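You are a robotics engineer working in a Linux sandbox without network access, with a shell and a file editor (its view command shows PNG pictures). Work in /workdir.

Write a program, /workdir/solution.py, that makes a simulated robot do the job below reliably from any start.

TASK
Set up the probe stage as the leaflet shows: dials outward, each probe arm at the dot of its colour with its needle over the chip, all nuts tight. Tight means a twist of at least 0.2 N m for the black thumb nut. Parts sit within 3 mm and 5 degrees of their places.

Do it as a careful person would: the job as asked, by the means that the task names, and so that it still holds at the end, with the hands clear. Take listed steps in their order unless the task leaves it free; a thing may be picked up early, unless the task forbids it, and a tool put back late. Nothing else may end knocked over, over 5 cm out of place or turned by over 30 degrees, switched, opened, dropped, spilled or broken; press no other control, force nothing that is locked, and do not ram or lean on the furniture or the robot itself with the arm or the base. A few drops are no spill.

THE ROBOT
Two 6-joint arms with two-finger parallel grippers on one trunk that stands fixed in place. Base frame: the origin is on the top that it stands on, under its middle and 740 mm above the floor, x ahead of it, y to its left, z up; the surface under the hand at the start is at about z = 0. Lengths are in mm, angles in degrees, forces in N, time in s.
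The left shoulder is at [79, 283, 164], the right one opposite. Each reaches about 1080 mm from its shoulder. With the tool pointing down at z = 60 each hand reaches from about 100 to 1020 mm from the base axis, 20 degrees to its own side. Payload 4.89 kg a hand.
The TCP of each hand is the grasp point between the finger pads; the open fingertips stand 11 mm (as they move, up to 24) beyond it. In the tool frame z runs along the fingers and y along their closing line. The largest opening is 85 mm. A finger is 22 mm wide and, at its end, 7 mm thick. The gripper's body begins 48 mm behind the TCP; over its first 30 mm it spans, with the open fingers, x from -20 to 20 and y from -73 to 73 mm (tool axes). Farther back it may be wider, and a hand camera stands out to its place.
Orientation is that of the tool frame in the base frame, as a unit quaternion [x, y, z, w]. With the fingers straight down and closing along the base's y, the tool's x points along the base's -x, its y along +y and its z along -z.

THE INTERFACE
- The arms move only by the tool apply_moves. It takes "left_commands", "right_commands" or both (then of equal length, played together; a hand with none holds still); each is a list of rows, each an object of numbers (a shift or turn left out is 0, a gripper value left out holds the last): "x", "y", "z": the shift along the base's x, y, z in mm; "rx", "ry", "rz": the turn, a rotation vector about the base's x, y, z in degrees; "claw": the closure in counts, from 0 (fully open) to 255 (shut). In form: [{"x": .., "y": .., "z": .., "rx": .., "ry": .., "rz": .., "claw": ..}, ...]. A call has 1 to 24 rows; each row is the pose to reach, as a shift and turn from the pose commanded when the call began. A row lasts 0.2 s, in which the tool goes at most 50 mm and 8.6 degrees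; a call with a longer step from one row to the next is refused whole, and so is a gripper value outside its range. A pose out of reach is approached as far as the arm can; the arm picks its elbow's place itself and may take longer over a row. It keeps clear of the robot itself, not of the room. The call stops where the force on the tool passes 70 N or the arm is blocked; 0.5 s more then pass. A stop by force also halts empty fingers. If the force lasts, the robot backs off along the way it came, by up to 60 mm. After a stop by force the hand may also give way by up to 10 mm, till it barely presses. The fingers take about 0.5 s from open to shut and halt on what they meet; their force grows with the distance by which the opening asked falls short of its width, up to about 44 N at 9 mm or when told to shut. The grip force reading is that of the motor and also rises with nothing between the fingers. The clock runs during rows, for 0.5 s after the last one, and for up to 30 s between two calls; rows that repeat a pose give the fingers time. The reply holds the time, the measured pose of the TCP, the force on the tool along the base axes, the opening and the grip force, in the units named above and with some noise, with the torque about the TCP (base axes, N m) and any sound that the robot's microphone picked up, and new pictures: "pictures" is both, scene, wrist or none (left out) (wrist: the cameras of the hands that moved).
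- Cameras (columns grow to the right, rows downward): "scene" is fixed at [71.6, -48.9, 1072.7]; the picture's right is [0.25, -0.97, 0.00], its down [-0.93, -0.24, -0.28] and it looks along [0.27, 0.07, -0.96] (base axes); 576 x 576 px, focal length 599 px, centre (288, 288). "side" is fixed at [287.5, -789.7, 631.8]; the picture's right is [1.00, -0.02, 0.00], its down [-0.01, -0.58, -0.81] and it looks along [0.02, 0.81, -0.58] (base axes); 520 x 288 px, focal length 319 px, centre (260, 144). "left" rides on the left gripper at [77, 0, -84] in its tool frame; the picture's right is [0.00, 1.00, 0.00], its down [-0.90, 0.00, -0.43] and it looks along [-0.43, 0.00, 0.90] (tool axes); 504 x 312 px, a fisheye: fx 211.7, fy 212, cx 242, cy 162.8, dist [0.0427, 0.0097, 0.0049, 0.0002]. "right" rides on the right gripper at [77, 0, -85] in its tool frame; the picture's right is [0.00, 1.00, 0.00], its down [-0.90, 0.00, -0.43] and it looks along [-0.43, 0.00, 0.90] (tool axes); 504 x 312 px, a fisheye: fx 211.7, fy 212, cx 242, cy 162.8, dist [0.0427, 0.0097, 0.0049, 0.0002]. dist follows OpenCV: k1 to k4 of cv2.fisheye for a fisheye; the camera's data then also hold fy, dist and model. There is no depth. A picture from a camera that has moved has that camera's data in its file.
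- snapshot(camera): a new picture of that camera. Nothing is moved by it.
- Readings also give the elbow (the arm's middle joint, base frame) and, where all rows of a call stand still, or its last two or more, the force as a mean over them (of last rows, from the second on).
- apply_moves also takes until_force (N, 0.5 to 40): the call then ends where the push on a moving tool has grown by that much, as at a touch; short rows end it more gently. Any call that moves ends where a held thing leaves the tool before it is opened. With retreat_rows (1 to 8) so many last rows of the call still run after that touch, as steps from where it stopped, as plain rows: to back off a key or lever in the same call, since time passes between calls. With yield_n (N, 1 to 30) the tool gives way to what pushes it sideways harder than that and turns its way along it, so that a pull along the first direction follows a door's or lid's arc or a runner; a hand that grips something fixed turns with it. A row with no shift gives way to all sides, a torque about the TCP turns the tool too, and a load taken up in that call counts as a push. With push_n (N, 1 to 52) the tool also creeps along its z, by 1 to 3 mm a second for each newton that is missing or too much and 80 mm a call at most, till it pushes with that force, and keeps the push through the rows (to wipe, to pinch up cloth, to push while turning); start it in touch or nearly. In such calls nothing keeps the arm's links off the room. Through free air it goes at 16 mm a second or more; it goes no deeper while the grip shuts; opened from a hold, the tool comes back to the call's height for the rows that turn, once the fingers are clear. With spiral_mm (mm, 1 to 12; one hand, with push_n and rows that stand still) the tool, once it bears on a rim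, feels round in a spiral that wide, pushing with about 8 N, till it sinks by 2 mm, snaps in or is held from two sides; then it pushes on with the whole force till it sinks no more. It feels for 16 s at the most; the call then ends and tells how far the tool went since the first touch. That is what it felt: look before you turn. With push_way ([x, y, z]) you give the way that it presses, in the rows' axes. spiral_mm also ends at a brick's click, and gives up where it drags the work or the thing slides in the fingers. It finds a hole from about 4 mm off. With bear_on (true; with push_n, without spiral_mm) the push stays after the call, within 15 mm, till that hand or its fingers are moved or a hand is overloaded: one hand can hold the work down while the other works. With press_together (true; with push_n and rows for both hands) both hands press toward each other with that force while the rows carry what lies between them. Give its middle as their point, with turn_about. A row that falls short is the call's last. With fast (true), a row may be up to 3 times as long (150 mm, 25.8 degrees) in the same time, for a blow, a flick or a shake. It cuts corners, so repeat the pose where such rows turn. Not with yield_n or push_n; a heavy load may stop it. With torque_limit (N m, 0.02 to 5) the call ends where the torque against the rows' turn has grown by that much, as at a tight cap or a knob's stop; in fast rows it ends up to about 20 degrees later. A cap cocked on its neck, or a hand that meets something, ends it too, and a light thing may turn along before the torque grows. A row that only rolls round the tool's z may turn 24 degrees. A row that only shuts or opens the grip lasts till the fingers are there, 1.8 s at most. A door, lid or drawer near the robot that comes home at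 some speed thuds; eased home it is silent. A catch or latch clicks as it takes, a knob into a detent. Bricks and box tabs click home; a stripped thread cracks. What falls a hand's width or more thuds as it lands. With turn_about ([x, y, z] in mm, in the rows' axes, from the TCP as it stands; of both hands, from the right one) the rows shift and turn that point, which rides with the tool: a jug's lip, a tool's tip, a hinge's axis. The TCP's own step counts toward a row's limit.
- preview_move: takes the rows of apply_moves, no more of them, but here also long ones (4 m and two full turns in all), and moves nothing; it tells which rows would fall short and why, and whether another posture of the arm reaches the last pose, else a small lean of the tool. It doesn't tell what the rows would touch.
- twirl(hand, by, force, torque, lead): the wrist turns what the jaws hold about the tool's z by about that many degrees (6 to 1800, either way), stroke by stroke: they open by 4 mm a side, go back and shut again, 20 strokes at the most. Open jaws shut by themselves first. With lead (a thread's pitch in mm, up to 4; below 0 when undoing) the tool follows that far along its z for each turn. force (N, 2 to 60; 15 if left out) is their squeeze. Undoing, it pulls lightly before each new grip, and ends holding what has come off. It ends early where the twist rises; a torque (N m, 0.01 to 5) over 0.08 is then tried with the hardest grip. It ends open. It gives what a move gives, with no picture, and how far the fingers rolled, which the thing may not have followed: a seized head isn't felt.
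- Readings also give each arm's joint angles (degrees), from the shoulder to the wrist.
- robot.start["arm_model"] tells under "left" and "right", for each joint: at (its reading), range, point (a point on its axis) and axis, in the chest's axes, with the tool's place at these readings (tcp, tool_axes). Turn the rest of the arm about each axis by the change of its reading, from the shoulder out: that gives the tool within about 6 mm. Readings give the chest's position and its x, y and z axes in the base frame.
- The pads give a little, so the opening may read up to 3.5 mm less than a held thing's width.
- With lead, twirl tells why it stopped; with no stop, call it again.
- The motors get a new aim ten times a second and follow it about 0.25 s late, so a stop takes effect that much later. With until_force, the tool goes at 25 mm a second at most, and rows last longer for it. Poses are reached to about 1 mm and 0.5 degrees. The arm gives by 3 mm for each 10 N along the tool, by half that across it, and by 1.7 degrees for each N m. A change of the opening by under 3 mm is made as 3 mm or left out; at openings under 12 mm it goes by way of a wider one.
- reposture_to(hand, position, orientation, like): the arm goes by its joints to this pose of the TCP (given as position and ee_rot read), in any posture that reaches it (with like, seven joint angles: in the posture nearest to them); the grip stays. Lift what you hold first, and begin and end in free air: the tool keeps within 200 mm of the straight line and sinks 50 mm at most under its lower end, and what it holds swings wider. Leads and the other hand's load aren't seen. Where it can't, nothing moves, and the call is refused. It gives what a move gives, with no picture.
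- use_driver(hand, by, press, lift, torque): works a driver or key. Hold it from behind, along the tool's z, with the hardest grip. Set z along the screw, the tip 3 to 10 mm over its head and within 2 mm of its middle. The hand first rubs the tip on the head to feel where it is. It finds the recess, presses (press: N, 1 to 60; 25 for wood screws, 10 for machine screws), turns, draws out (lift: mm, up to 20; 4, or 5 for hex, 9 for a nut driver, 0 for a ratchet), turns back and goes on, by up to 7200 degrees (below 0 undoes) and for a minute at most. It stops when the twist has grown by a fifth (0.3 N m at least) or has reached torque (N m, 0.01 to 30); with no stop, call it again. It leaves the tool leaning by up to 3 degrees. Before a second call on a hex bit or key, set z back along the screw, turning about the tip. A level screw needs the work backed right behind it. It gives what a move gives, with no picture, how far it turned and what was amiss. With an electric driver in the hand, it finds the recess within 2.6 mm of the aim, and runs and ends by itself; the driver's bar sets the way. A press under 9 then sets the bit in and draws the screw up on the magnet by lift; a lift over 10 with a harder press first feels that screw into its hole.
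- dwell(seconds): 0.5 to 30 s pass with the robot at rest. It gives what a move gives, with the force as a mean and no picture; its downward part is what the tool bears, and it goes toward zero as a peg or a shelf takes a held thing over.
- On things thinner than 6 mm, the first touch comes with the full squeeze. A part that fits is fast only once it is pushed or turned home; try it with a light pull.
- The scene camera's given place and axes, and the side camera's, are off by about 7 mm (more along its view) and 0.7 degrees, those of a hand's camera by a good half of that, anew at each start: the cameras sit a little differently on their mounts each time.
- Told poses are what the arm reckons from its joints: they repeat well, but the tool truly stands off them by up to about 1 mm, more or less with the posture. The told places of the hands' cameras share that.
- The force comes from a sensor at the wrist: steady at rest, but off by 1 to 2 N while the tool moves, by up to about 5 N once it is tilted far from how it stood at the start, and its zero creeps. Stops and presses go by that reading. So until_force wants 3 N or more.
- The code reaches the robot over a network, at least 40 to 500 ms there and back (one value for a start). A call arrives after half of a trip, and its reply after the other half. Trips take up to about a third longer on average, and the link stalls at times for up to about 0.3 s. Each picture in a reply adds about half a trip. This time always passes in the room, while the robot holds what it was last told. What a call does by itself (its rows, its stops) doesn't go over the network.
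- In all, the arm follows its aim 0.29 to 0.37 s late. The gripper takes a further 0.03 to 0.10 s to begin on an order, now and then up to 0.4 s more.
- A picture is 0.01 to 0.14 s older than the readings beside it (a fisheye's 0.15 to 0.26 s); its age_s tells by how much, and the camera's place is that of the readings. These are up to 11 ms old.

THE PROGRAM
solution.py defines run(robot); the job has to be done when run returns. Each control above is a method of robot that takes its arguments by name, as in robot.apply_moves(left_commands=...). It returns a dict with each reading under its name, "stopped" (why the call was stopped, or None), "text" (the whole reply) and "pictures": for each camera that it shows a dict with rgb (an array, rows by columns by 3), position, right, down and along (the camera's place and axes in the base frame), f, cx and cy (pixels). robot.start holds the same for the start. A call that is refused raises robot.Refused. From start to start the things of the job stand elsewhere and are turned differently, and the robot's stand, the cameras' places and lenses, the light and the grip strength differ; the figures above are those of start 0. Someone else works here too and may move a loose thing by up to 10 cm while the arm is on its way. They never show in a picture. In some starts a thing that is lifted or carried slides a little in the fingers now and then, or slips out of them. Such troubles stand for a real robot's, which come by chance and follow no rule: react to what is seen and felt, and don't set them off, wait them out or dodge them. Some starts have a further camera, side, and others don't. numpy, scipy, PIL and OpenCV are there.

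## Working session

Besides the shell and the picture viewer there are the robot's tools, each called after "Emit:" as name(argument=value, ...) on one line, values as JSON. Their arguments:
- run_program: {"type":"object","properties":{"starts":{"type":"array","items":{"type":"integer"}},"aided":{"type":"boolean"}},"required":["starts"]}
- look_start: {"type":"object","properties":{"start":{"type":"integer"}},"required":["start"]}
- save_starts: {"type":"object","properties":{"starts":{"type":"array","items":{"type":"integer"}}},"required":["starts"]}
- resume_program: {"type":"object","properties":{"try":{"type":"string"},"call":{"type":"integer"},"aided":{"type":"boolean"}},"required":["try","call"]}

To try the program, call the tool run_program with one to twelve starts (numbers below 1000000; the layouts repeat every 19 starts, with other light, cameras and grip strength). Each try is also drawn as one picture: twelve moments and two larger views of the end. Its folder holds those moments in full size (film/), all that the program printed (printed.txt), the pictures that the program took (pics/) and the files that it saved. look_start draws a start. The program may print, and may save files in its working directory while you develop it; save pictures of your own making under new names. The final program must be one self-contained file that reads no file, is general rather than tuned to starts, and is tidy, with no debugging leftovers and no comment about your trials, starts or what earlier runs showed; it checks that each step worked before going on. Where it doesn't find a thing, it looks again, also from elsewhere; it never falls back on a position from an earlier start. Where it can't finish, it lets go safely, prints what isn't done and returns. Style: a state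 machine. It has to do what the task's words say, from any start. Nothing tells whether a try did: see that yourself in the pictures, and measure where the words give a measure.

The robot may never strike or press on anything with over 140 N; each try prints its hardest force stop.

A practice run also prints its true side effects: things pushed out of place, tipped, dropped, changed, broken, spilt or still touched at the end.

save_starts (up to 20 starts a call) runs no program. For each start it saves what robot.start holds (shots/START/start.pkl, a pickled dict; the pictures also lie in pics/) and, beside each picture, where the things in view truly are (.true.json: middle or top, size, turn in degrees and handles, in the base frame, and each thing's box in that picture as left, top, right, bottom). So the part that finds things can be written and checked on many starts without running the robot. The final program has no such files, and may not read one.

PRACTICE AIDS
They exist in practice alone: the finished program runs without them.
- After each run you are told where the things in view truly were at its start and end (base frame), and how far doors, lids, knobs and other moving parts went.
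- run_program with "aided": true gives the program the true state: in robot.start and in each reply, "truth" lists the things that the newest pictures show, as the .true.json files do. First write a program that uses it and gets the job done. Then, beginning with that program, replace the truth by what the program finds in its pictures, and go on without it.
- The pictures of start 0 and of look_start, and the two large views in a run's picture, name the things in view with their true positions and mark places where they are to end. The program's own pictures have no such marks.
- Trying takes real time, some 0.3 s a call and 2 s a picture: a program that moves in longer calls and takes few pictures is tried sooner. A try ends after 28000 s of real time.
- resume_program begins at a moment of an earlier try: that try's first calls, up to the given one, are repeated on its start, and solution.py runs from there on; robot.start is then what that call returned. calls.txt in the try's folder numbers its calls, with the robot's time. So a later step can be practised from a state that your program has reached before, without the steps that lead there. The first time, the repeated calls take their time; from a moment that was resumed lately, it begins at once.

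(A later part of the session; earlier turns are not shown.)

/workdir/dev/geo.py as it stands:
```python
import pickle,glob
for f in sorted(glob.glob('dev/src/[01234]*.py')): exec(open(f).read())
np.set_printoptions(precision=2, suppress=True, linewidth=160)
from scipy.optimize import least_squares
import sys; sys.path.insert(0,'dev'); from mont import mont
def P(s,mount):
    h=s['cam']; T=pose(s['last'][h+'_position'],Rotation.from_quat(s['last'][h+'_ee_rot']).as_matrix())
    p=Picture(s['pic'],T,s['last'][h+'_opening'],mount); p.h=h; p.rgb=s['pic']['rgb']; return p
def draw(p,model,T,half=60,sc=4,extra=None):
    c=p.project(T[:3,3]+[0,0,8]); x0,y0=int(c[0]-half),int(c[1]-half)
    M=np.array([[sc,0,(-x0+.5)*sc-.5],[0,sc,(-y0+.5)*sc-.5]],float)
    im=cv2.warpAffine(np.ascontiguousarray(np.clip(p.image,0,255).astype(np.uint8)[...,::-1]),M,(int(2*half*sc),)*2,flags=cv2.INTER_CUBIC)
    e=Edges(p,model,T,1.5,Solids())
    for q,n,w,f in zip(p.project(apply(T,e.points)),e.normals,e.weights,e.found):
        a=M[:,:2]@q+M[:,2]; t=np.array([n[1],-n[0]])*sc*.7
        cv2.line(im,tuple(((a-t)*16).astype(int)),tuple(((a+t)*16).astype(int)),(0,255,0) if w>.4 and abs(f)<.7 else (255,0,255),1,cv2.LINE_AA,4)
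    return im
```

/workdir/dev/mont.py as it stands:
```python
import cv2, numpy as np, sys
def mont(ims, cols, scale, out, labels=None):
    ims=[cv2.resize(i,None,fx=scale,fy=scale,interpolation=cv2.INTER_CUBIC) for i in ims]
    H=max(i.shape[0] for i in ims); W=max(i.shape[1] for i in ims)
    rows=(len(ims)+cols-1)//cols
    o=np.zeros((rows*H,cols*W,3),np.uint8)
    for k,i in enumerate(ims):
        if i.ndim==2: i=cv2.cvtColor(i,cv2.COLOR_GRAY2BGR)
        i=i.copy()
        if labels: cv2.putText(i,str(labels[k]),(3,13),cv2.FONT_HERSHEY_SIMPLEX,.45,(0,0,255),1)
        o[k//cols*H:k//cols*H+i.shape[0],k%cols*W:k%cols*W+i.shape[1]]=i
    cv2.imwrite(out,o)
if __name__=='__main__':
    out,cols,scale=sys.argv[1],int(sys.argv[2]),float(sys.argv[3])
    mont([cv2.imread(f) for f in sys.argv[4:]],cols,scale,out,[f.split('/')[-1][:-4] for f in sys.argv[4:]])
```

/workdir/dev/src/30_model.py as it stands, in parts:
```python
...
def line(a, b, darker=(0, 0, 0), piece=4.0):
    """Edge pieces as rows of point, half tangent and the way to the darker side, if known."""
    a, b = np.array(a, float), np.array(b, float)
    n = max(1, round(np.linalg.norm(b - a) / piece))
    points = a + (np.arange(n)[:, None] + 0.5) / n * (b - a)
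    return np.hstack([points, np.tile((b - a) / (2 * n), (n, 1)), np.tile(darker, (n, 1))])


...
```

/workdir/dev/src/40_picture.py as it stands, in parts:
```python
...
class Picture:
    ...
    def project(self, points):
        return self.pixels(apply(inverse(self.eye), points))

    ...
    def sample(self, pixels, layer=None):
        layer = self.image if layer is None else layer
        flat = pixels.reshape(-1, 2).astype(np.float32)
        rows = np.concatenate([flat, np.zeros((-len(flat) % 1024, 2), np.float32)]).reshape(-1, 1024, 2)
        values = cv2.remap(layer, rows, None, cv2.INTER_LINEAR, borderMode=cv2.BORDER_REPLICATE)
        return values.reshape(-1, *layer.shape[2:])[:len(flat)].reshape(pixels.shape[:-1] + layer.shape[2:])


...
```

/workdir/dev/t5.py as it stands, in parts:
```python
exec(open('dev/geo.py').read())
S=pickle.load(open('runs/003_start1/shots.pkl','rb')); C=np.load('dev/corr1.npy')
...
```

```bash
cd /workdir; python3 - <<'E'
import json,glob,pickle,numpy as np
f=sorted(glob.glob('shots/0/pics/*'));print(f)
t=json.load(open([x for x in f if 'scene.true' in x][0]))
for x in (t if isinstance(t,list) else t.get('things',t)): print(x)
s=pickle.load(open('shots/0/start.pkl','rb'));print(s.keys()); print(s['arm_model']['left'])
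print({k:(v if k!='rgb' else v.shape) for k,v in s['pictures']['left'].items()})
E
python3 dev/mont.py v/a.png 3 1 $(ls shots/{0,1,2,3,4,5}/pics/*scene.png)
```

```text
['shots/0/pics/000_left.json', 'shots/0/pics/000_left.png', 'shots/0/pics/000_left.true.json', 'shots/0/pics/000_right.json', 'shots/0/pics/000_right.png', 'shots/0/pics/000_right.true.json', 'shots/0/pics/000_scene.json', 'shots/0/pics/000_scene.png', 'shots/0/pics/000_scene.true.json', 'shots/0/pics/000_side.json', 'shots/0/pics/000_side.png', 'shots/0/pics/000_side.true.json']
{'name': 'brass chuck', 'centre': [409.0, 230.0, 16.0], 'size': [54.0, 54.0, 16.0], 'yaw': -142.0, 'tilt': 0, 'foot_top_z': [8.0, 24.0], 'box': [166, 230, 196, 260]}
{'name': 'chip carrier', 'centre': [462.0, -235.0, 16.0], 'size': [36.0, 36.0, 15.0], 'yaw': 3.0, 'tilt': 0, 'foot_top_z': [8.0, 23.0], 'box': [421, 268, 442, 289]}
{'name': 'probe positioner', 'centre': [190.0, 347.0, 25.0], 'size': [57.0, 28.0, 34.0], 'yaw': -89.0, 'tilt': 0, 'foot_top_z': [8.0, 42.0], 'box': [59, 327, 97, 351]}
{'name': 'red probe arm', 'centre': [250.0, -223.0, 21.0], 'size': [98.0, 12.0, 15.0], 'yaw': -90.0, 'tilt': 0, 'foot_top_z': [13.0, 28.0], 'box': [376, 382, 432, 399]}
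{'name': 'probe positioner', 'centre': [340.0, -362.0, 25.0], 'size': [57.0, 28.0, 34.0], 'yaw': 34.0, 'tilt': 0, 'foot_top_z': [8.0, 42.0], 'box': [478, 342, 509, 377]}
{'name': 'blue probe arm', 'centre': [94.0, 165.0, 6.0], 'size': [98.0, 12.0, 15.0], 'yaw': 64.0, 'tilt': 1, 'foot_top_z': [-3.0, 14.0], 'box': [141, 399, 185, 440]}
{'name': 'probe positioner', 'centre': [335.0, 358.0, 25.0], 'size': [57.0, 28.0, 34.0], 'yaw': 89.0, 'tilt': 0, 'foot_top_z': [8.0, 42.0], 'box': [85, 251, 121, 277]}
{'name': 'yellow probe arm', 'centre': [172.0, -238.0, 14.0], 'size': [98.0, 12.0, 15.0], 'yaw': 76.0, 'tilt': 90, 'foot_top_z': [8.0, 20.0], 'box': [374, 420, 420, 448]}
{'name': 'probe positioner', 'centre': [104.0, -144.0, 17.0], 'size': [57.0, 28.0, 34.0], 'yaw': -121.0, 'tilt': 0, 'foot_top_z': [0.0, 34.0], 'box': [322, 443, 355, 477]}
{'name': 'green probe arm', 'centre': [225.0, 221.0, 14.0], 'size': [98.0, 12.0, 15.0], 'yaw': -93.0, 'tilt': 1, 'foot_top_z': [5.0, 22.0], 'box': [131, 332, 183, 352]}
{'name': 'black thumb nut', 'centre': [89.0, -244.0, 7.0], 'size': [26.0, 25.0, 14.0], 'yaw': -162.0, 'tilt': 0, 'foot_top_z': [0.0, 14.0], 'box': [387, 478, 404, 495]}
{'name': 'black thumb nut', 'centre': [288.0, 291.0, 15.0], 'size': [26.0, 25.0, 14.0], 'yaw': 13.0, 'tilt': 0, 'foot_top_z': [8.0, 22.0], 'box': [121, 289, 137, 305]}
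{'name': 'black thumb nut', 'centre': [226.0, -328.0, 15.0], 'size': [26.0, 25.0, 14.0], 'yaw': 93.0, 'tilt': 0, 'foot_top_z': [8.0, 22.0], 'box': [452, 410, 468, 426]}
{'name': 'black thumb nut', 'centre': [64.0, 287.0, 7.0], 'size': [26.0, 25.0, 14.0], 'yaw': 88.0, 'tilt': 0, 'foot_top_z': [0.0, 14.0]}
{'name': 'probe stage leaflet', 'centre': [603.0, -9.0, 133.0], 'size': [420.0, 193.0, 265.0], 'yaw': -88.0, 'tilt': 0, 'foot_top_z': [0.0, 265.0], 'box': [213, 53, 471, 253]}
{'name': 'pink kit board', 'centre': [325.0, -10.0, 8.0], 'size': [760.0, 320.0, 16.0], 'yaw': -90.0, 'tilt': 0, 'foot_top_z': [0.0, 16.0], 'box': [66, 193, 515, 463]}
dict_keys(['stopped', 'text', 'clock', 'left_position', 'left_ee_rot', 'left_force', 'left_ft_torque', 'left_opening', 'left_gripper_force', 'left_joint angles', 'left_elbow', 'right_position', 'right_ee_rot', 'right_force', 'right_ft_torque', 'right_opening', 'right_gripper_force', 'right_joint angles', 'right_elbow', 'chest position', 'chest axes', 'pictures', 'arm_model'])
{'at': [-8.1, -5.36, 0.0, 98.64, 93.28, 89.99, -8.07], 'range': [[-170.0, 170.0], [-95.0, 112.0], [0.0, 0.0], [2.0, 164.0], [-66.0, 273.0], [-170.0, 170.0], [-175.0, 175.0]], 'point': [[60.0, 420.0, 0.0], [79.4, 283.4, 0.0], [79.4, 283.4, 0.0], [21.7, 407.5, 423.2], [409.1, 462.6, 400.7], [427.0, 336.9, 400.7], [526.0, 351.0, 300.7]], 'axis': [[0.0, 0.0, -1.0], [-0.1409, 0.99, 0.0], [0.0, 0.0, 0.0], [-0.1409, 0.99, 0.0], [0.1409, -0.99, 0.0], [0.99, 0.1409, 0.0], [0.0, 0.0002, 1.0]], 'slides': [False, False, False, False, False, False, False], 'tcp': [526.0, 350.9, 158.7], 'tool_axes': [[-1.0, -0.0005, 0.0], [-0.0005, 1.0, -0.0002], [0.0, -0.0002, -1.0]]}
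{'position': array([449.9, 351.1, 407. ]), 'right': array([ 5.e-04,  1.e+00, -6.e-04]), 'down': array([ 9.032e-01, -2.000e-04,  4.293e-01]), 'along': array([ 4.293e-01, -8.000e-04, -9.032e-01]), 'f': 211.7, 'cx': 242.0, 'cy': 162.8, 'fy': 212.0, 'dist': array([0.0427, 0.0097, 0.0049, 0.0002]), 'model': 'fisheye', 'age_s': 0.198, 'rgb': (312, 504, 3)}
```

View /workdir/v/a.png

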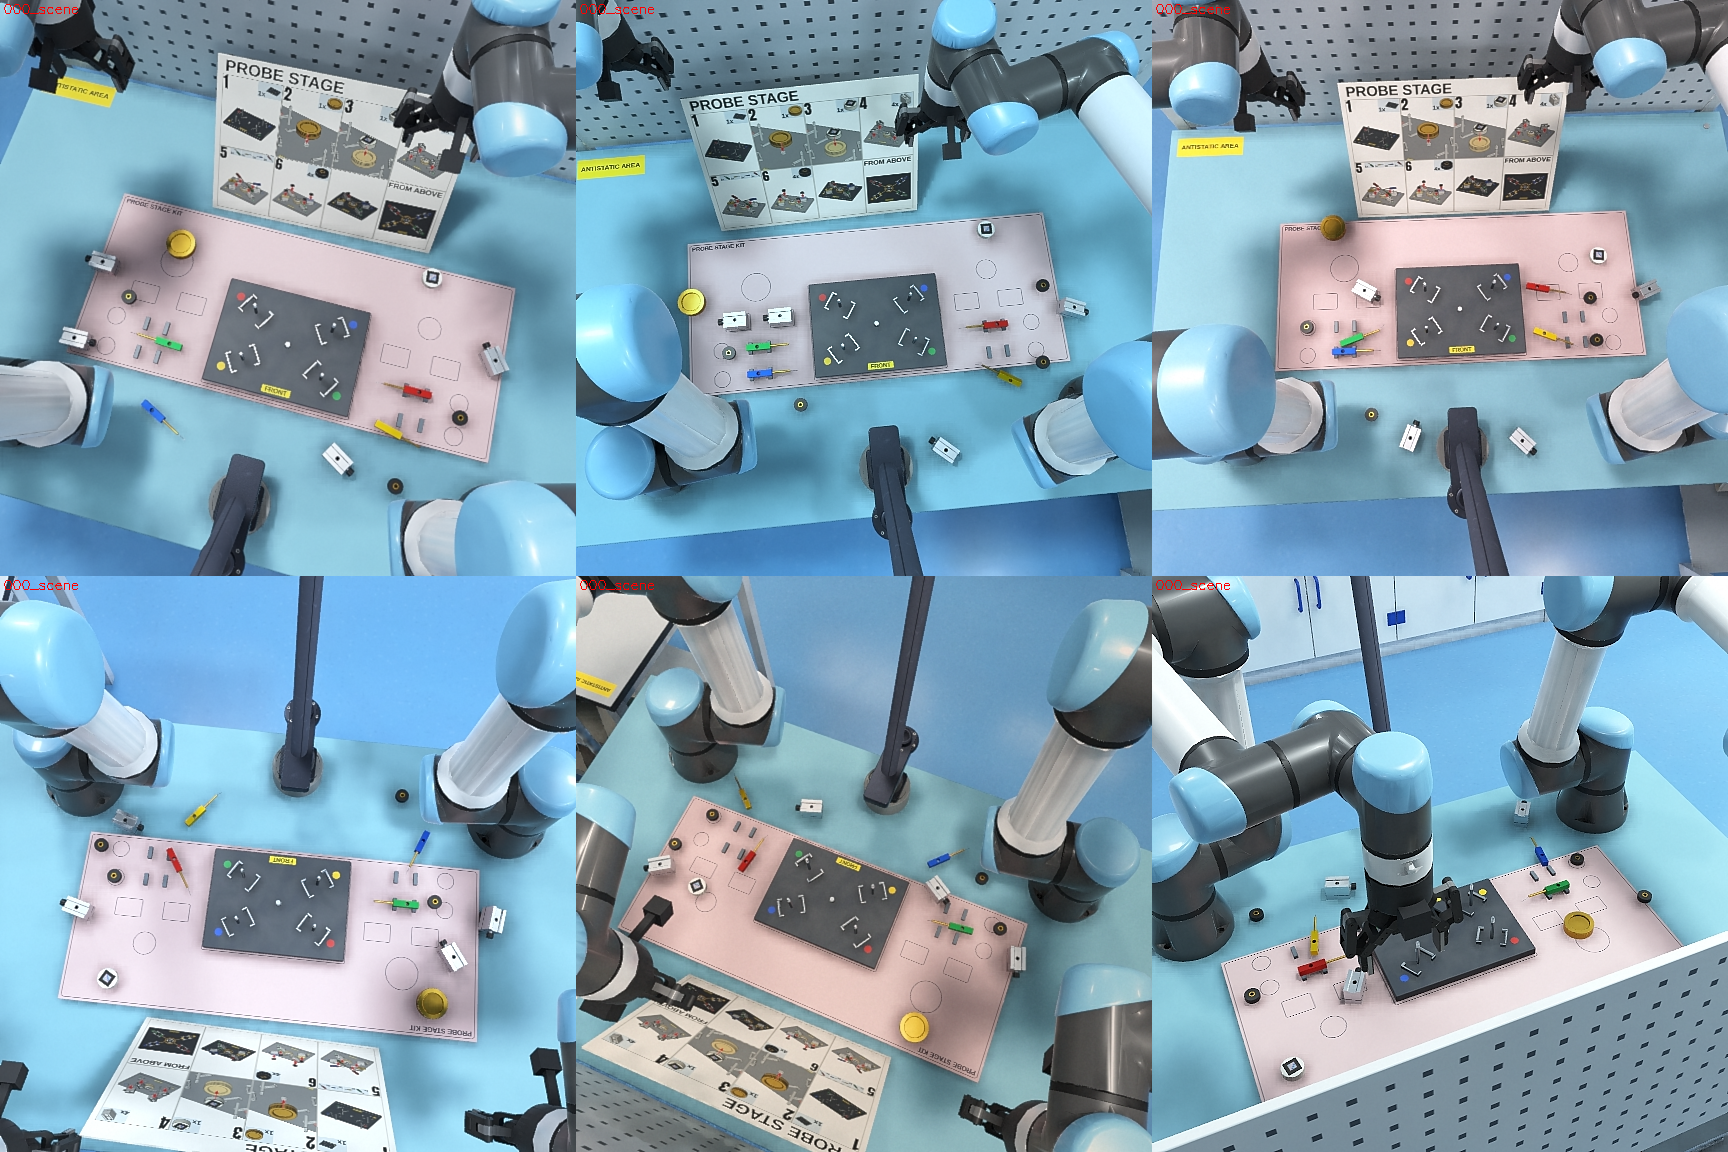

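```bash
cd /workdir; cat > dev/layouts.py <<'E'
import json,glob,pickle,numpy as np
def layout(k):
    out=[]
    for f in sorted(glob.glob(f'shots/{k}/pics/*.true.json')):
        t=json.load(open(f)); t=t if isinstance(t,list) else t['things']
        for x in t:
            if not any(y['name']==x['name'] and y['centre']==x['centre'] for y in out): out.append(x)
    return out
if __name__=='__main__':
  for k in range(19):
    L=layout(k); s=pickle.load(open(f'shots/{k}/start.pkl','rb'))
    sh={'brass chuck':'CH','chip carrier':'CA','probe positioner':'P','black thumb nut':'N','probe stage leaflet':'LF','pink kit board':'B'}
    print(k,len(L),'L',np.round(s['left_position']),'R',np.round(s['right_position']),' '.join(f"{sh.get(x['name'],x['name'][0])}({x['centre'][0]:.0f},{x['centre'][1]:.0f},{x['centre'][2]:.0f},y{x['yaw']:.0f}{',t%d'%x['tilt'] if x['tilt']>2 else ''})" for x in sorted(L,key=lambda x:sh.get(x['name'],'a'))))
E
python3 dev/layouts.py
```

```text
0 16 L [526. 351. 323.] R [ 537. -158.  334.] B(325,-10,8,y-90) CA(462,-235,16,y3) CH(409,230,16,y-142) LF(603,-9,133,y-88) N(89,-244,7,y-162) N(288,291,15,y13) N(226,-328,15,y93) N(64,287,7,y88) P(190,347,25,y-89) P(340,-362,25,y34) P(335,358,25,y89) P(104,-144,17,y-121) r(250,-223,21,y-90) b(94,165,6,y64) y(172,-238,14,y76,t90) g(225,221,14,y-93)
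1 16 L [659. 356. 314.] R [ 544. -136.  262.] B(325,-10,8,y-90) CA(454,-260,16,y-2) CH(355,360,16,y74) LF(609,89,133,y-89) N(167,-331,15,y5) N(244,288,15,y-139) N(322,-358,15,y98) N(130,153,7,y-68) P(306,187,25,y90) P(266,-411,21,y-108,t13) P(306,277,25,y90) P(23,-111,17,y49) r(250,-223,21,y-90) b(197,203,21,y90) y(154,-240,11,y-121,t138) g(250,203,21,y90)
2 16 L [572. 314. 289.] R [ 590. -184.  286.] B(325,-10,8,y-90) CA(380,-313,16,y82) CH(467,253,16,y-93) LF(590,-10,133,y-90) N(199,-288,15,y-118) N(251,305,15,y-90) N(288,-285,15,y-66) N(71,176,7,y41) P(29,96,17,y-23) P(296,-396,24,y113,t14) P(316,178,25,y-120) P(4,-121,17,y-136) r(310,-202,14,y76) b(197,203,21,y90) y(206,-207,15,y67) g(231,190,14,y109,t90)
3 15 L [578. 329. 281.] R [ 653. -282.  281.] CA(441,-303,16,y-118) CH(426,285,16,y-165) LF(603,-17,133,y-92) N(193,-361,15,y-73) N(239,283,15,y90) N(251,-325,15,y-90) N(28,213,7,y-79) P(270,389,21,y-11,t18) P(144,-314,17,y73) P(336,312,25,y-146) P(319,-383,25,y-105) r(231,-203,18,y-147,t7) b(143,247,10,y157,t6) y(92,-176,6,y-37) g(250,203,21,y90)
4 16 L [529. 362. 332.] R [ 546. -132.  328.] B(325,-10,8,y-90) CA(349,-278,16,y-42) CH(439,228,16,y-46) LF(604,0,133,y-89) N(194,-325,15,y-90) N(199,320,15,y-88) N(284,-366,15,y147) N(109,255,7,y-37) P(177,182,25,y57) P(103,-139,17,y-72) P(254,367,25,y16) P(343,-368,25,y-57) r(236,-205,14,y-10) b(87,177,6,y-44) y(113,-300,6,y47) g(230,223,14,y97)
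5 16 L [664. 295. 274.] R [ 532. -178.  337.] B(325,-10,8,y-90) CA(424,-332,16,y-168) CH(344,220,16,y25) LF(612,-45,133,y-90) N(79,-305,7,y41) N(332,368,15,y-120) N(264,-356,15,y-6) N(194,305,15,y-90) P(74,-58,17,y9) P(83,-142,17,y69) P(23,274,17,y145) P(315,-192,25,y149) r(250,-223,21,y-90) b(130,252,10,y-10,t4) y(174,-221,21,y-18) g(250,203,21,y90)
6 16 L [322. 729. 317.] R [558. -66. 261.] B(325,90,8,y-90) CA(401,-248,16,y81) CH(420,312,16,y102) LF(592,93,133,y-90) N(72,-238,7,y97) N(322,466,15,y145) N(245,-244,15,y75) N(184,460,15,y-165) P(79,96,17,y-143) P(314,-124,25,y87) P(145,301,21,y118,t13) P(306,-197,25,y-90) r(250,-123,21,y-90) b(170,360,15,y179,t90) y(197,-123,21,y-90) g(287,330,14,y-1)
7 16 L [474. -14. 265.] R [ 198. -770.  257.] B(325,-110,8,y-90) CA(355,-431,16,y-167) CH(436,161,16,y98) LF(590,-110,133,y-90) N(157,-471,10,y-71,t38) N(256,244,15,y-173) N(257,-384,15,y-173) N(173,256,15,y-148) P(74,-124,17,y151) P(227,-474,25,y-11) P(99,-47,17,y37) P(306,-396,25,y-90) r(302,-310,14,y-48) b(92,143,6,y32) y(201,-275,14,y-166) g(250,103,21,y90)
8 15 L [490. 356. 334.] R [ 660. -215.  274.] CA(378,-346,16,y119) CH(405,321,16,y-175) LF(599,71,133,y-88) N(198,-346,15,y-160) N(250,344,15,y55) N(294,-379,15,y-159) N(158,327,12,y160,t53) P(26,236,17,y72) P(198,-415,14,y1,t90) P(316,359,25,y-170) P(333,-229,25,y101) r(260,-242,25,y99,t15) b(127,199,6,y110,t90) y(160,-288,10,y173,t6) g(255,228,21,y-87)
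9 16 L [661. 453. 301.] R [ 544. -132.  334.] B(325,-10,8,y-90) CA(398,-283,16,y123) CH(429,313,16,y-114) LF(610,-15,133,y-91) N(166,-374,15,y101) N(284,264,15,y80) N(333,-373,15,y-16) N(158,331,11,y64,t44) P(327,346,25,y134) P(107,16,17,y-124) P(235,361,25,y-27) P(282,-326,25,y97) r(269,-216,14,y-90) b(128,199,6,y-115) y(176,-253,14,y103,t6) g(250,203,21,y90)
10 16 L [560. 386. 303.] R [ 532. -175.  306.] B(325,-10,8,y-90) CA(420,-323,16,y126) CH(372,308,16,y1) LF(600,8,133,y-89) N(210,-354,15,y8) N(180,376,12,y139,t48) N(251,-325,15,y-90) N(69,173,7,y144) P(73,92,17,y-78) P(86,-85,17,y180) P(285,316,25,y45) P(311,-350,25,y21) r(265,-281,14,y179,t90) b(150,192,10,y56,t8) y(130,-207,6,y-122) g(250,222,25,y-94,t15)
11 16 L [347. 717. 306.] R [474. -33. 300.] B(325,90,8,y-90) CA(392,-201,16,y-93) CH(445,330,16,y154) LF(597,108,133,y-91) N(183,-208,15,y114) N(251,405,15,y-90) N(239,-280,15,y62) N(120,324,7,y-5) P(317,472,25,y-118,t16) P(103,-20,17,y-104) P(27,195,17,y103) P(181,-290,25,y-102) r(250,-123,21,y-90) b(197,303,21,y90) y(123,-135,6,y48,t90) g(229,313,14,y-89)
12 16 L [518. 216. 342.] R [ 620. -236.  249.] B(325,-10,8,y-90) CA(389,-336,16,y1) CH(452,258,16,y-122) LF(625,47,133,y-89) N(168,-362,15,y-179) N(213,354,15,y152) N(252,-399,9,y94,t15) N(155,341,9,y4,t14) P(109,-66,17,y-5) P(107,-184,17,y-173) P(328,344,25,y-78) P(19,-158,17,y-163) r(249,-269,17,y-90,t6) b(158,198,8,y103,t90) y(197,-223,21,y-90) g(300,204,14,y-37)
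13 16 L [584. 318. 340.] R [ 547. -126.  293.] B(325,-10,8,y-90) CA(392,-323,16,y31) CH(451,292,16,y-79) LF(607,-5,133,y-89) N(50,-160,7,y-165) N(308,344,15,y23) N(219,-346,15,y168) N(68,237,7,y150) P(312,168,25,y96) P(302,-273,25,y149) P(246,317,25,y60) P(280,-378,25,y-144) r(250,-223,21,y-90) b(138,270,6,y-88) y(197,-223,21,y-90) g(250,203,21,y90)
14 16 L [520. 369. 300.] R [ 536. -162.  345.] B(325,-10,8,y-90) CA(423,-306,16,y154) CH(464,259,16,y-29) LF(613,-22,133,y-90) N(119,-236,7,y-84) N(302,289,15,y-147) N(310,-305,15,y-136) N(228,316,15,y-34) P(306,187,25,y90) P(38,-163,17,y134) P(221,384,22,y151,t16) P(269,-387,25,y-160) r(250,-223,21,y-90) b(146,184,10,y139,t6) y(197,-223,21,y-90) g(253,209,22,y-119,t11)
15 16 L [551. 103. 256.] R [ 229. -751.  338.] B(325,-110,8,y-90) CA(459,-366,16,y-123) CH(385,225,16,y16) LF(605,-32,133,y-91) N(167,-479,15,y137) N(228,187,15,y-124) N(281,-475,15,y-164) N(89,221,7,y-177) P(24,-108,17,y-141) P(317,-352,25,y-89) P(148,200,17,y-95) P(230,-454,25,y-75) r(236,-317,14,y-124) b(138,104,6,y-104) y(104,-313,6,y-32) g(302,84,14,y87)
16 16 L [527. 192. 280.] R [ 608. -254.  356.] B(325,-10,8,y-90) CA(452,-287,16,y-173) CH(373,262,16,y22) LF(590,19,133,y-90) N(178,-373,15,y-143) N(289,293,15,y-20) N(299,-328,15,y-155) N(190,282,15,y-87) P(84,77,17,y92) P(82,-52,17,y-81) P(43,155,17,y-102) P(9,-132,17,y-157) r(250,-223,21,y-90) b(197,203,21,y90) y(118,-300,6,y-165) g(250,203,21,y90)
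17 16 L [635. 394. 348.] R [553. -97. 326.] B(325,-10,8,y-90) CA(454,-264,16,y-164) CH(375,316,16,y-33) LF(608,30,133,y-88) N(179,-380,15,y-21) N(231,289,15,y-127) N(294,-377,15,y36) N(59,214,7,y175) P(328,179,25,y-39) P(290,-280,25,y108) P(278,350,25,y-16) P(103,21,17,y170) r(231,-234,14,y88) b(145,144,6,y-77) y(155,-246,10,y-112,t6) g(250,203,21,y90)
18 15 L [590. 294. 289.] R [ 615. -286.  273.] CA(408,-324,16,y31) CH(377,230,16,y-90) LF(599,-29,133,y-90) N(155,-271,9,y20,t14) N(257,333,15,y-136) N(244,-399,9,y156,t16) N(104,320,7,y85) P(104,30,17,y-178) P(110,-64,17,y48) P(209,335,25,y91) P(324,-340,25,y-121) r(250,-223,21,y-90) b(80,222,6,y2) y(197,-223,21,y-90) g(266,203,14,y-88)
```

```bash
cd /workdir; python3 - <<'E'
import pickle,cv2,sys,numpy as np
sys.path.insert(0,'dev'); from mont import mont
S=pickle.load(open('runs/003_start1/shots.pkl','rb'))
mont([S[k]['pic']['rgb'][...,::-1] for k in (0,8,13,20,22,26,27,32,34)],3,1.15,'v/a.png',[0,8,13,20,22,26,27,32,34])
E
```

```text
(no output)
```

View /workdir/v/a.png

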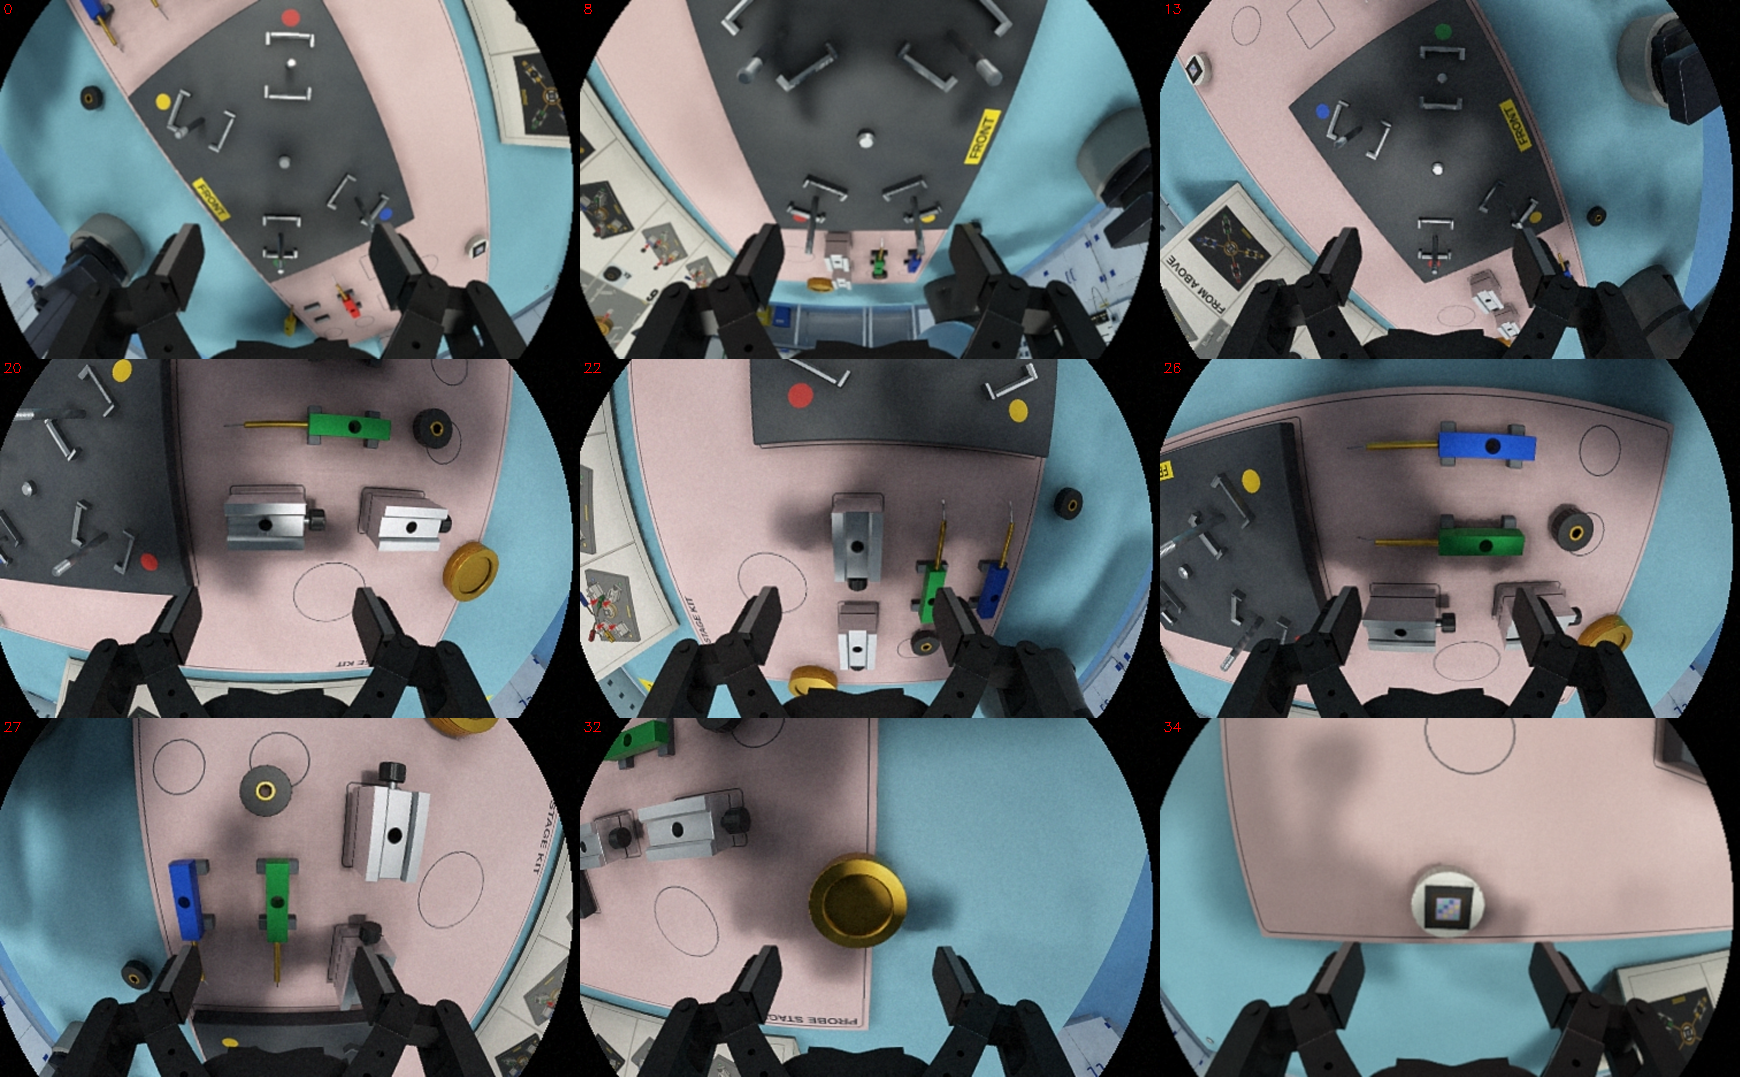

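```bash
cd /workdir; cat dev/e4.py; grep -v "^{" runs/005_start1/printed.txt | head -80 | cut -c1-260
```

```text
def tip(o):
    y=(o-85.2)/2+37; return math.sqrt(57.5**2-y*y)-33.3
def cl(o): return int(round(np.clip((85.2-o)/85.2*255,0,255)))
def show(x,h,tag):
    l=x.last; print(tag,l['clock'],l[h+'_position'],'F',l[h+'_force'],'T',l[h+'_ft_torque'],'o',l[h+'_opening'],l[h+'_gripper_force'],l['stopped'],[t for t in l['text'].split('\n') if not t.startswith(('left_','right_','chest','clock')) and 'joints allow' not in t])
def run(robot):
    x=X(robot); t0=time.time()
    x.go('left',[450,400,250],tool(0)); x.go('right',[450,-400,250],tool(0))
    for c in (20,60,100,140,180,200,220,235,255,0):
        x.claw('left',c); show(x,'left',f'claw {c}')
    def pick(h,p,ztip,w,yaw,extra=14):
        x.go(h,[p[0],p[1],150],tool(yaw),claw=cl(w+extra)); z=ztip+tip(w)
        x.go(h,[p[0],p[1],z+30]); x.go(h,[p[0],p[1],z],step=10,hold=1); show(x,h,'at'); x.snap(h,'pre')
        x.claw(h,255); show(x,h,'grip'); x.snap(h,'grip')
        x.go(h,[p[0],p[1],150]); show(x,h,'lift'); return z
    def put(h,p,z,yaw,w,above,release=True):
        x.go(h,[p[0],p[1],150],tool(yaw)); x.go(h,[p[0],p[1],z+above],hold=1); show(x,h,'above'); x.snap(h,'above')
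        x.go(h,[p[0],p[1],z-4],step=4,until_force=8); show(x,h,f'down (want {z:.1f})'); x.snap(h,'down')
        if release:
            x.claw(h,cl(w+10)); show(x,h,'rel'); x.go(h,[p[0],p[1],150]); x.snap(h,'after')
    c=np.array([273,-10.]); a=np.radians(58); st=c+82*np.array([np.cos(a),np.sin(a)])
    z=pick('left',(354.6,360.2),12,54,0); put('left',c,z+18,0,54,14); x.go('left',[400,300,200],tool(0))
    z=pick('right',(454,-260),15,36,-2); put('right',c,z+18+11,0,36,12); x.go('right',[450,-400,250],tool(0))
    z=pick('left',(305.7,180.1),24,28,-90); put('left',st,z+18,-122,28,60)
    z=pick('left',(249.6,229.9),21,12,-90); put('left',st,z+40,-122,12,30); x.go('left',[450,400,250],tool(0))
    h='right'
    z=pick(h,(322,-358),13,26,0); put(h,st,z+60,58,26,18,False)
    for i in range(5):
        x.last=robot.twirl(hand=h,by=720,force=15,torque=0.3,lead=1.0); show(x,h,'twirl'); x.sync(h); x.snap(h,'twirl')
    x.go(h,[st[0],st[1],150]); x.snap(h,'end')
    for t in x.shots[-1]['read']['truth']: print(t)
    x.save(); print(time.time()-t0, x.last['clock'])
claw 20 5.6 [450.4, 399.6, 249.5] F [0.5, -0.2, -0.1] T [0.05, 0.05, 0.0] o 78.5 0.1 None []
claw 60 7.1 [450.4, 399.6, 249.4] F [0.4, -0.3, -0.2] T [0.08, 0.06, 0.0] o 65.3 0.1 None []
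claw 100 8.4 [450.4, 399.6, 249.5] F [0.7, -0.3, -0.1] T [0.07, 0.09, 0.0] o 52.5 0.0 None []
claw 140 9.7 [450.4, 399.6, 249.4] F [0.4, -0.3, -0.1] T [0.07, 0.06, 0.0] o 38.3 0.0 None []
claw 180 11.0 [450.4, 399.6, 249.4] F [0.3, -0.2, -0.1] T [0.06, 0.03, 0.0] o 25.1 0.2 None []
claw 200 12.3 [450.4, 399.6, 249.4] F [0.6, -0.2, -0.1] T [0.07, 0.07, 0.0] o 18.5 0.1 None []
claw 220 13.7 [450.4, 399.6, 249.4] F [0.5, -0.2, -0.1] T [0.07, 0.06, -0.01] o 11.2 0.0 None []
claw 235 15.0 [450.5, 399.6, 249.4] F [0.5, -0.2, 0.0] T [0.07, 0.07, 0.0] o 6.3 0.1 None []
claw 255 16.3 [450.5, 399.6, 249.4] F [0.5, -0.2, 0.1] T [0.07, 0.07, 0.01] o 0.0 22.1 None []
claw 0 18.0 [450.5, 399.6, 249.3] F [0.4, -0.2, -0.1] T [0.07, 0.06, 0.0] o 85.1 0.0 None []
at 22.8 [354.7, 360.7, 32.8] F [0.2, -0.3, 0.1] T [0.05, 0.03, -0.01] o 68.3 0.2 None []
grip 25.0 [354.5, 360.7, 32.9] F [0.3, 0.1, 0.1] T [0.01, 0.04, 0.0] o 53.5 26.2 None []
lift 26.9 [354.4, 360.2, 150.0] F [0.1, -0.6, -2.9] T [0.1, -0.01, -0.02] o 53.5 26.3 None []
above 31.3 [272.7, -9.5, 63.7] F [0.6, -0.2, -2.7] T [0.06, 0.08, 0.01] o 53.5 26.6 None []
STOP stopped in row 5 (left hand): the force on the tool changed by as much as was asked; the commanded pose now lies on the row's line, as far along as the tool got
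down (want 50.1) 33.7 [272.8, -9.5, 50.6] F [1.1, 0.0, -2.5] T [0.04, 0.14, 0.0] o 53.5 26.5 stopped in row 5 (left hand): the force on the tool changed by as much as was asked; the commanded pose now lies on the row's line, as far along as the tool got ["stop
rel 35.4 [272.8, -9.6, 50.8] F [0.9, 0.0, 0.3] T [0.02, 0.11, -0.01] o 64.7 0.0 None []
at 44.9 [453.8, -260.0, 37.5] F [0.0, 0.0, 0.3] T [0.01, 0.01, 0.0] o 50.2 0.0 None []
grip 47.2 [453.8, -260.0, 37.7] F [0.0, 0.0, 0.7] T [0.02, -0.02, 0.0] o 36.0 26.9 None []
lift 49.1 [453.2, -260.1, 149.5] F [-0.1, -0.1, -0.3] T [0.02, -0.02, -0.01] o 36.0 27.1 None []
above 52.9 [272.8, -10.3, 78.6] F [-0.1, -0.1, -0.1] T [0.03, -0.03, 0.01] o 36.0 26.2 None []
STOP stopped in row 4 (right hand): the force on the tool changed by as much as was asked; the commanded pose now lies on the row's line, as far along as the tool got
down (want 66.8) 55.0 [273.1, -10.0, 67.6] F [0.1, 0.1, 1.0] T [0.02, 0.01, 0.01] o 36.0 26.9 stopped in row 4 (right hand): the force on the tool changed by as much as was asked; the commanded pose now lies on the row's line, as far along as the tool got ["st
rel 56.7 [273.0, -10.0, 67.6] F [-0.1, -0.3, 0.4] T [0.03, -0.02, 0.01] o 46.5 0.1 None []
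at 67.8 [305.7, 179.4, 47.9] F [0.4, -0.3, 1.0] T [0.06, 0.05, 0.0] o 41.6 0.1 None []
grip 70.5 [305.8, 179.5, 47.9] F [-0.9, 0.1, 3.7] T [0.19, 0.02, 0.02] o 28.1 27.7 None []
lift 72.4 [305.5, 179.4, 149.4] F [0.2, -0.7, -1.7] T [0.11, 0.0, -0.03] o 28.1 26.4 None []
above 75.5 [316.6, 59.0, 125.4] F [0.2, -0.6, -0.8] T [0.11, 0.01, 0.0] o 28.1 26.6 None []
STOP stopped in row 16 (left hand): the force on the tool changed by as much as was asked; the commanded pose now lies on the row's line, as far along as the tool got
down (want 65.6) 80.0 [316.6, 58.8, 65.8] F [0.2, -0.1, 1.0] T [0.01, 0.07, 0.0] o 28.1 27.6 stopped in row 16 (left hand): the force on the tool changed by as much as was asked; the commanded pose now lies on the row's line, as far along as the tool got ["sto
rel 81.8 [316.6, 58.8, 65.7] F [0.1, -0.1, 0.3] T [0.03, 0.01, -0.01] o 37.6 0.1 None []
at 88.5 [249.1, 229.9, 45.2] F [0.6, -0.2, 0.7] T [0.04, 0.07, -0.02] o 25.7 0.1 None []
grip 90.2 [249.1, 229.9, 45.3] F [0.6, -0.4, 0.6] T [0.07, 0.08, -0.02] o 11.9 26.7 None []
lift 92.0 [249.3, 229.9, 150.1] F [1.3, -0.6, -0.3] T [0.09, 0.18, -0.03] o 11.9 26.7 None []
above 95.2 [316.3, 59.8, 115.0] F [0.2, -0.4, -0.5] T [0.1, 0.02, -0.02] o 11.9 26.7 None []
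STOP stopped in row 9 (left hand): the force on the tool changed by as much as was asked; the commanded pose now lies on the row's line, as far along as the tool got
down (want 85.2) 98.5 [316.6, 59.6, 85.2] F [0.6, -0.6, 1.0] T [0.09, 0.06, -0.03] o 11.9 26.7 stopped in row 9 (left hand): the force on the tool changed by as much as was asked; the commanded pose now lies on the row's line, as far along as the tool got ["st
rel 100.2 [316.6, 59.6, 85.1] F [0.3, -0.5, 0.3] T [0.11, 0.02, -0.03] o 22.4 0.0 None []
at 110.8 [320.9, -358.2, 37.2] F [-0.2, -0.5, 0.6] T [0.09, -0.04, 0.0] o 40.3 0.0 None []
grip 112.5 [320.9, -358.2, 37.3] F [-0.1, -0.3, 0.6] T [0.06, -0.02, 0.01] o 25.7 26.8 None []
lift 114.4 [321.1, -358.3, 150.6] F [0.0, -0.3, -0.1] T [0.05, 0.0, -0.02] o 25.7 27.1 None []
above 118.8 [315.5, 58.5, 115.1] F [-0.1, -0.4, 0.6] T [0.07, -0.02, 0.01] o 25.7 26.5 None []
STOP stopped in row 5 (right hand): the force on the tool changed by as much as was asked; the commanded pose now lies on the row's line, as far along as the tool got
down (want 96.7) 121.0 [315.5, 58.6, 103.3] F [-0.5, -0.3, 0.9] T [0.05, -0.09, 0.0] o 25.7 27.2 stopped in row 5 (right hand): the force on the tool changed by as much as was asked; the commanded pose now lies on the row's line, as far along as the tool got [
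twirl 172.2 [316.4, 60.2, 100.7] F [-0.1, 0.0, 0.3] T [0.02, -0.03, 0.0] o 38.3 0.0 None ['fingers rolled: 720.0', 'strokes: 6']
twirl 224.2 [315.8, 59.7, 98.3] F [-0.1, -0.4, -0.1] T [0.07, -0.01, 0.01] o 38.0 0.0 None ['fingers rolled: 720.0', 'strokes: 6']
twirl 275.3 [315.8, 60.1, 95.8] F [0.0, -0.3, -0.1] T [0.05, -0.02, -0.02] o 38.0 0.1 None ['fingers rolled: 720.0', 'strokes: 6']
twirl 288.9 [316.0, 59.9, 95.8] F [0.1, -0.1, -0.1] T [0.02, 0.02, -0.01] o 38.0 0.0 the twist at the wrist rose to the torque asked for ['fingers rolled: 9.0', 'strokes: 2', 'stopped: the twist at the wrist rose to the torque asked for']
twirl 301.2 [316.2, 60.0, 95.9] F [0.2, -0.7, 0.2] T [0.11, 0.02, -0.01] o 38.0 0.0 the twist at the wrist rose to the torque asked for ['fingers rolled: 0.0', 'strokes: 2', 'stopped: the twist at the wrist rose to the torque asked for']
409.5498433113098 303.0
```

```bash
cd /workdir; grep "^{" runs/005_start1/printed.txt | cut -c1-200; cat > dev/t8.py <<'E'
exec(open('dev/geo.py').read())
S=pickle.load(open('runs/003_start1/shots.pkl','rb'))
C=np.array([[-3.05,1.75,3.44,-0.44,-0.5,-0.05],[1.01,-1.58,-9.22,-0.23,-0.05,-0.19]])
def ortho(p,x0,x1,y0,y1,z,s=5):
    xs=np.arange(x1,x0,-1/s); ys=np.arange(y1,y0,-1/s)
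    G=np.stack([*np.meshgrid(xs,ys,indexing='ij'),np.full((len(xs),len(ys)),z)],-1)
    im=np.ascontiguousarray(np.clip(p.sample(p.project(G)),0,255).astype(np.uint8)[...,::-1])
    for x in range(int(np.ceil(x0/10))*10,x1,10):
        r=int((x1-x)*s); cv2.line(im,(0,r),(12,r),(0,0,255)); cv2.putText(im,str(x),(14,r+4),0,.35,(0,0,255))
    for y in range(int(np.ceil(y0/10))*10,y1,10):
        c=int((y1-y)*s); cv2.line(im,(c,0),(c,12),(0,0,255)); cv2.putText(im,str(y),(c-10,24),0,.35,(0,0,255))
    return im
if __name__=='__main__':
    ims=[ortho(P(S[k],C[int(S[k]['cam']=='left')]),160,280,170,280,16) for k in (26,27,20)]
    mont(ims,3,1,'v/a.png')
E
python3 dev/t8.py
```

```text
{'name': 'brass chuck', 'centre': [272.0, -10.0, 34.0], 'size': [54.0, 54.0, 16.0], 'yaw': 75.0, 'tilt': 0, 'foot_top_z': [26.0, 42.0]}
{'name': 'chip carrier', 'centre': [273.0, -10.0, 46.0], 'size': [36.0, 36.0, 15.0], 'yaw': 0.0, 'tilt': 0, 'foot_top_z': [38.0, 53.0]}
{'name': 'probe positioner', 'centre': [320.0, 65.0, 43.0], 'size': [57.0, 28.0, 34.0], 'yaw': 58.0, 'tilt': 0, 'foot_top_z': [26.0, 60.0]}
{'name': 'red probe arm', 'centre': [250.0, -223.0, 21.0], 'size': [98.0, 12.0, 15.0], 'yaw': -90.0, 'tilt': 0, 'foot_top_z': [13.0, 28.0]}
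{'name': 'probe positioner', 'centre': [266.0, -411.0, 21.0], 'size': [57.0, 28.0, 34.0], 'yaw': -108.0, 'tilt': 12, 'foot_top_z': [-3.0, 44.0]}
{'name': 'blue probe arm', 'centre': [197.0, 203.0, 21.0], 'size': [98.0, 12.0, 15.0], 'yaw': 90.0, 'tilt': 0, 'foot_top_z': [13.0, 28.0]}
{'name': 'probe positioner', 'centre': [306.0, 276.0, 25.0], 'size': [57.0, 28.0, 34.0], 'yaw': 90.0, 'tilt': 0, 'foot_top_z': [8.0, 42.0]}
{'name': 'yellow probe arm', 'centre': [151.0, -238.0, 9.0], 'size': [98.0, 12.0, 15.0], 'yaw': -124.0, 'tilt': 90, 'foot_top_z': [0.0, 17.0]}
{'name': 'probe positioner', 'centre': [23.0, -111.0, 17.0], 'size': [57.0, 28.0, 34.0], 'yaw': 49.0, 'tilt': 0, 'foot_top_z': [0.0, 34.0]}
{'name': 'green probe arm', 'centre': [302.0, 37.0, 60.0], 'size': [98.0, 12.0, 15.0], 'yaw': 58.0, 'tilt': 0, 'foot_top_z': [53.0, 68.0]}
{'name': 'black thumb nut', 'centre': [167.0, -331.0, 15.0], 'size': [26.0, 25.0, 14.0], 'yaw': 5.0, 'tilt': 0, 'foot_top_z': [8.0, 22.0]}
{'name': 'black thumb nut', 'centre': [244.0, 288.0, 15.0], 'size': [26.0, 25.0, 14.0], 'yaw': -139.0, 'tilt': 0, 'foot_top_z': [8.0, 22.0]}
{'name': 'black thumb nut', 'centre': [316.0, 60.0, 75.0], 'size': [26.0, 25.0, 14.0], 'yaw': 139.0, 'tilt': 0, 'foot_top_z': [68.0, 82.0]}
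{'name': 'black thumb nut', 'centre': [130.0, 153.0, 7.0], 'size': [26.0, 25.0, 14.0], 'yaw': -68.0, 'tilt': 0, 'foot_top_z': [0.0, 14.0]}
{'name': 'probe stage', 'centre': [273.0, -10.0, 44.0], 'size': [260.0, 190.0, 72.0], 'yaw': -90.0, 'tilt': 0, 'foot_top_z': [8.0, 80.0]}
{'name': 'pink kit board', 'centre': [325.0, -10.0, 8.0], 'size': [760.0, 320.0, 16.0], 'yaw': -90.0, 'tilt': 0, 'foot_top_z': [0.0, 16.0]}
```

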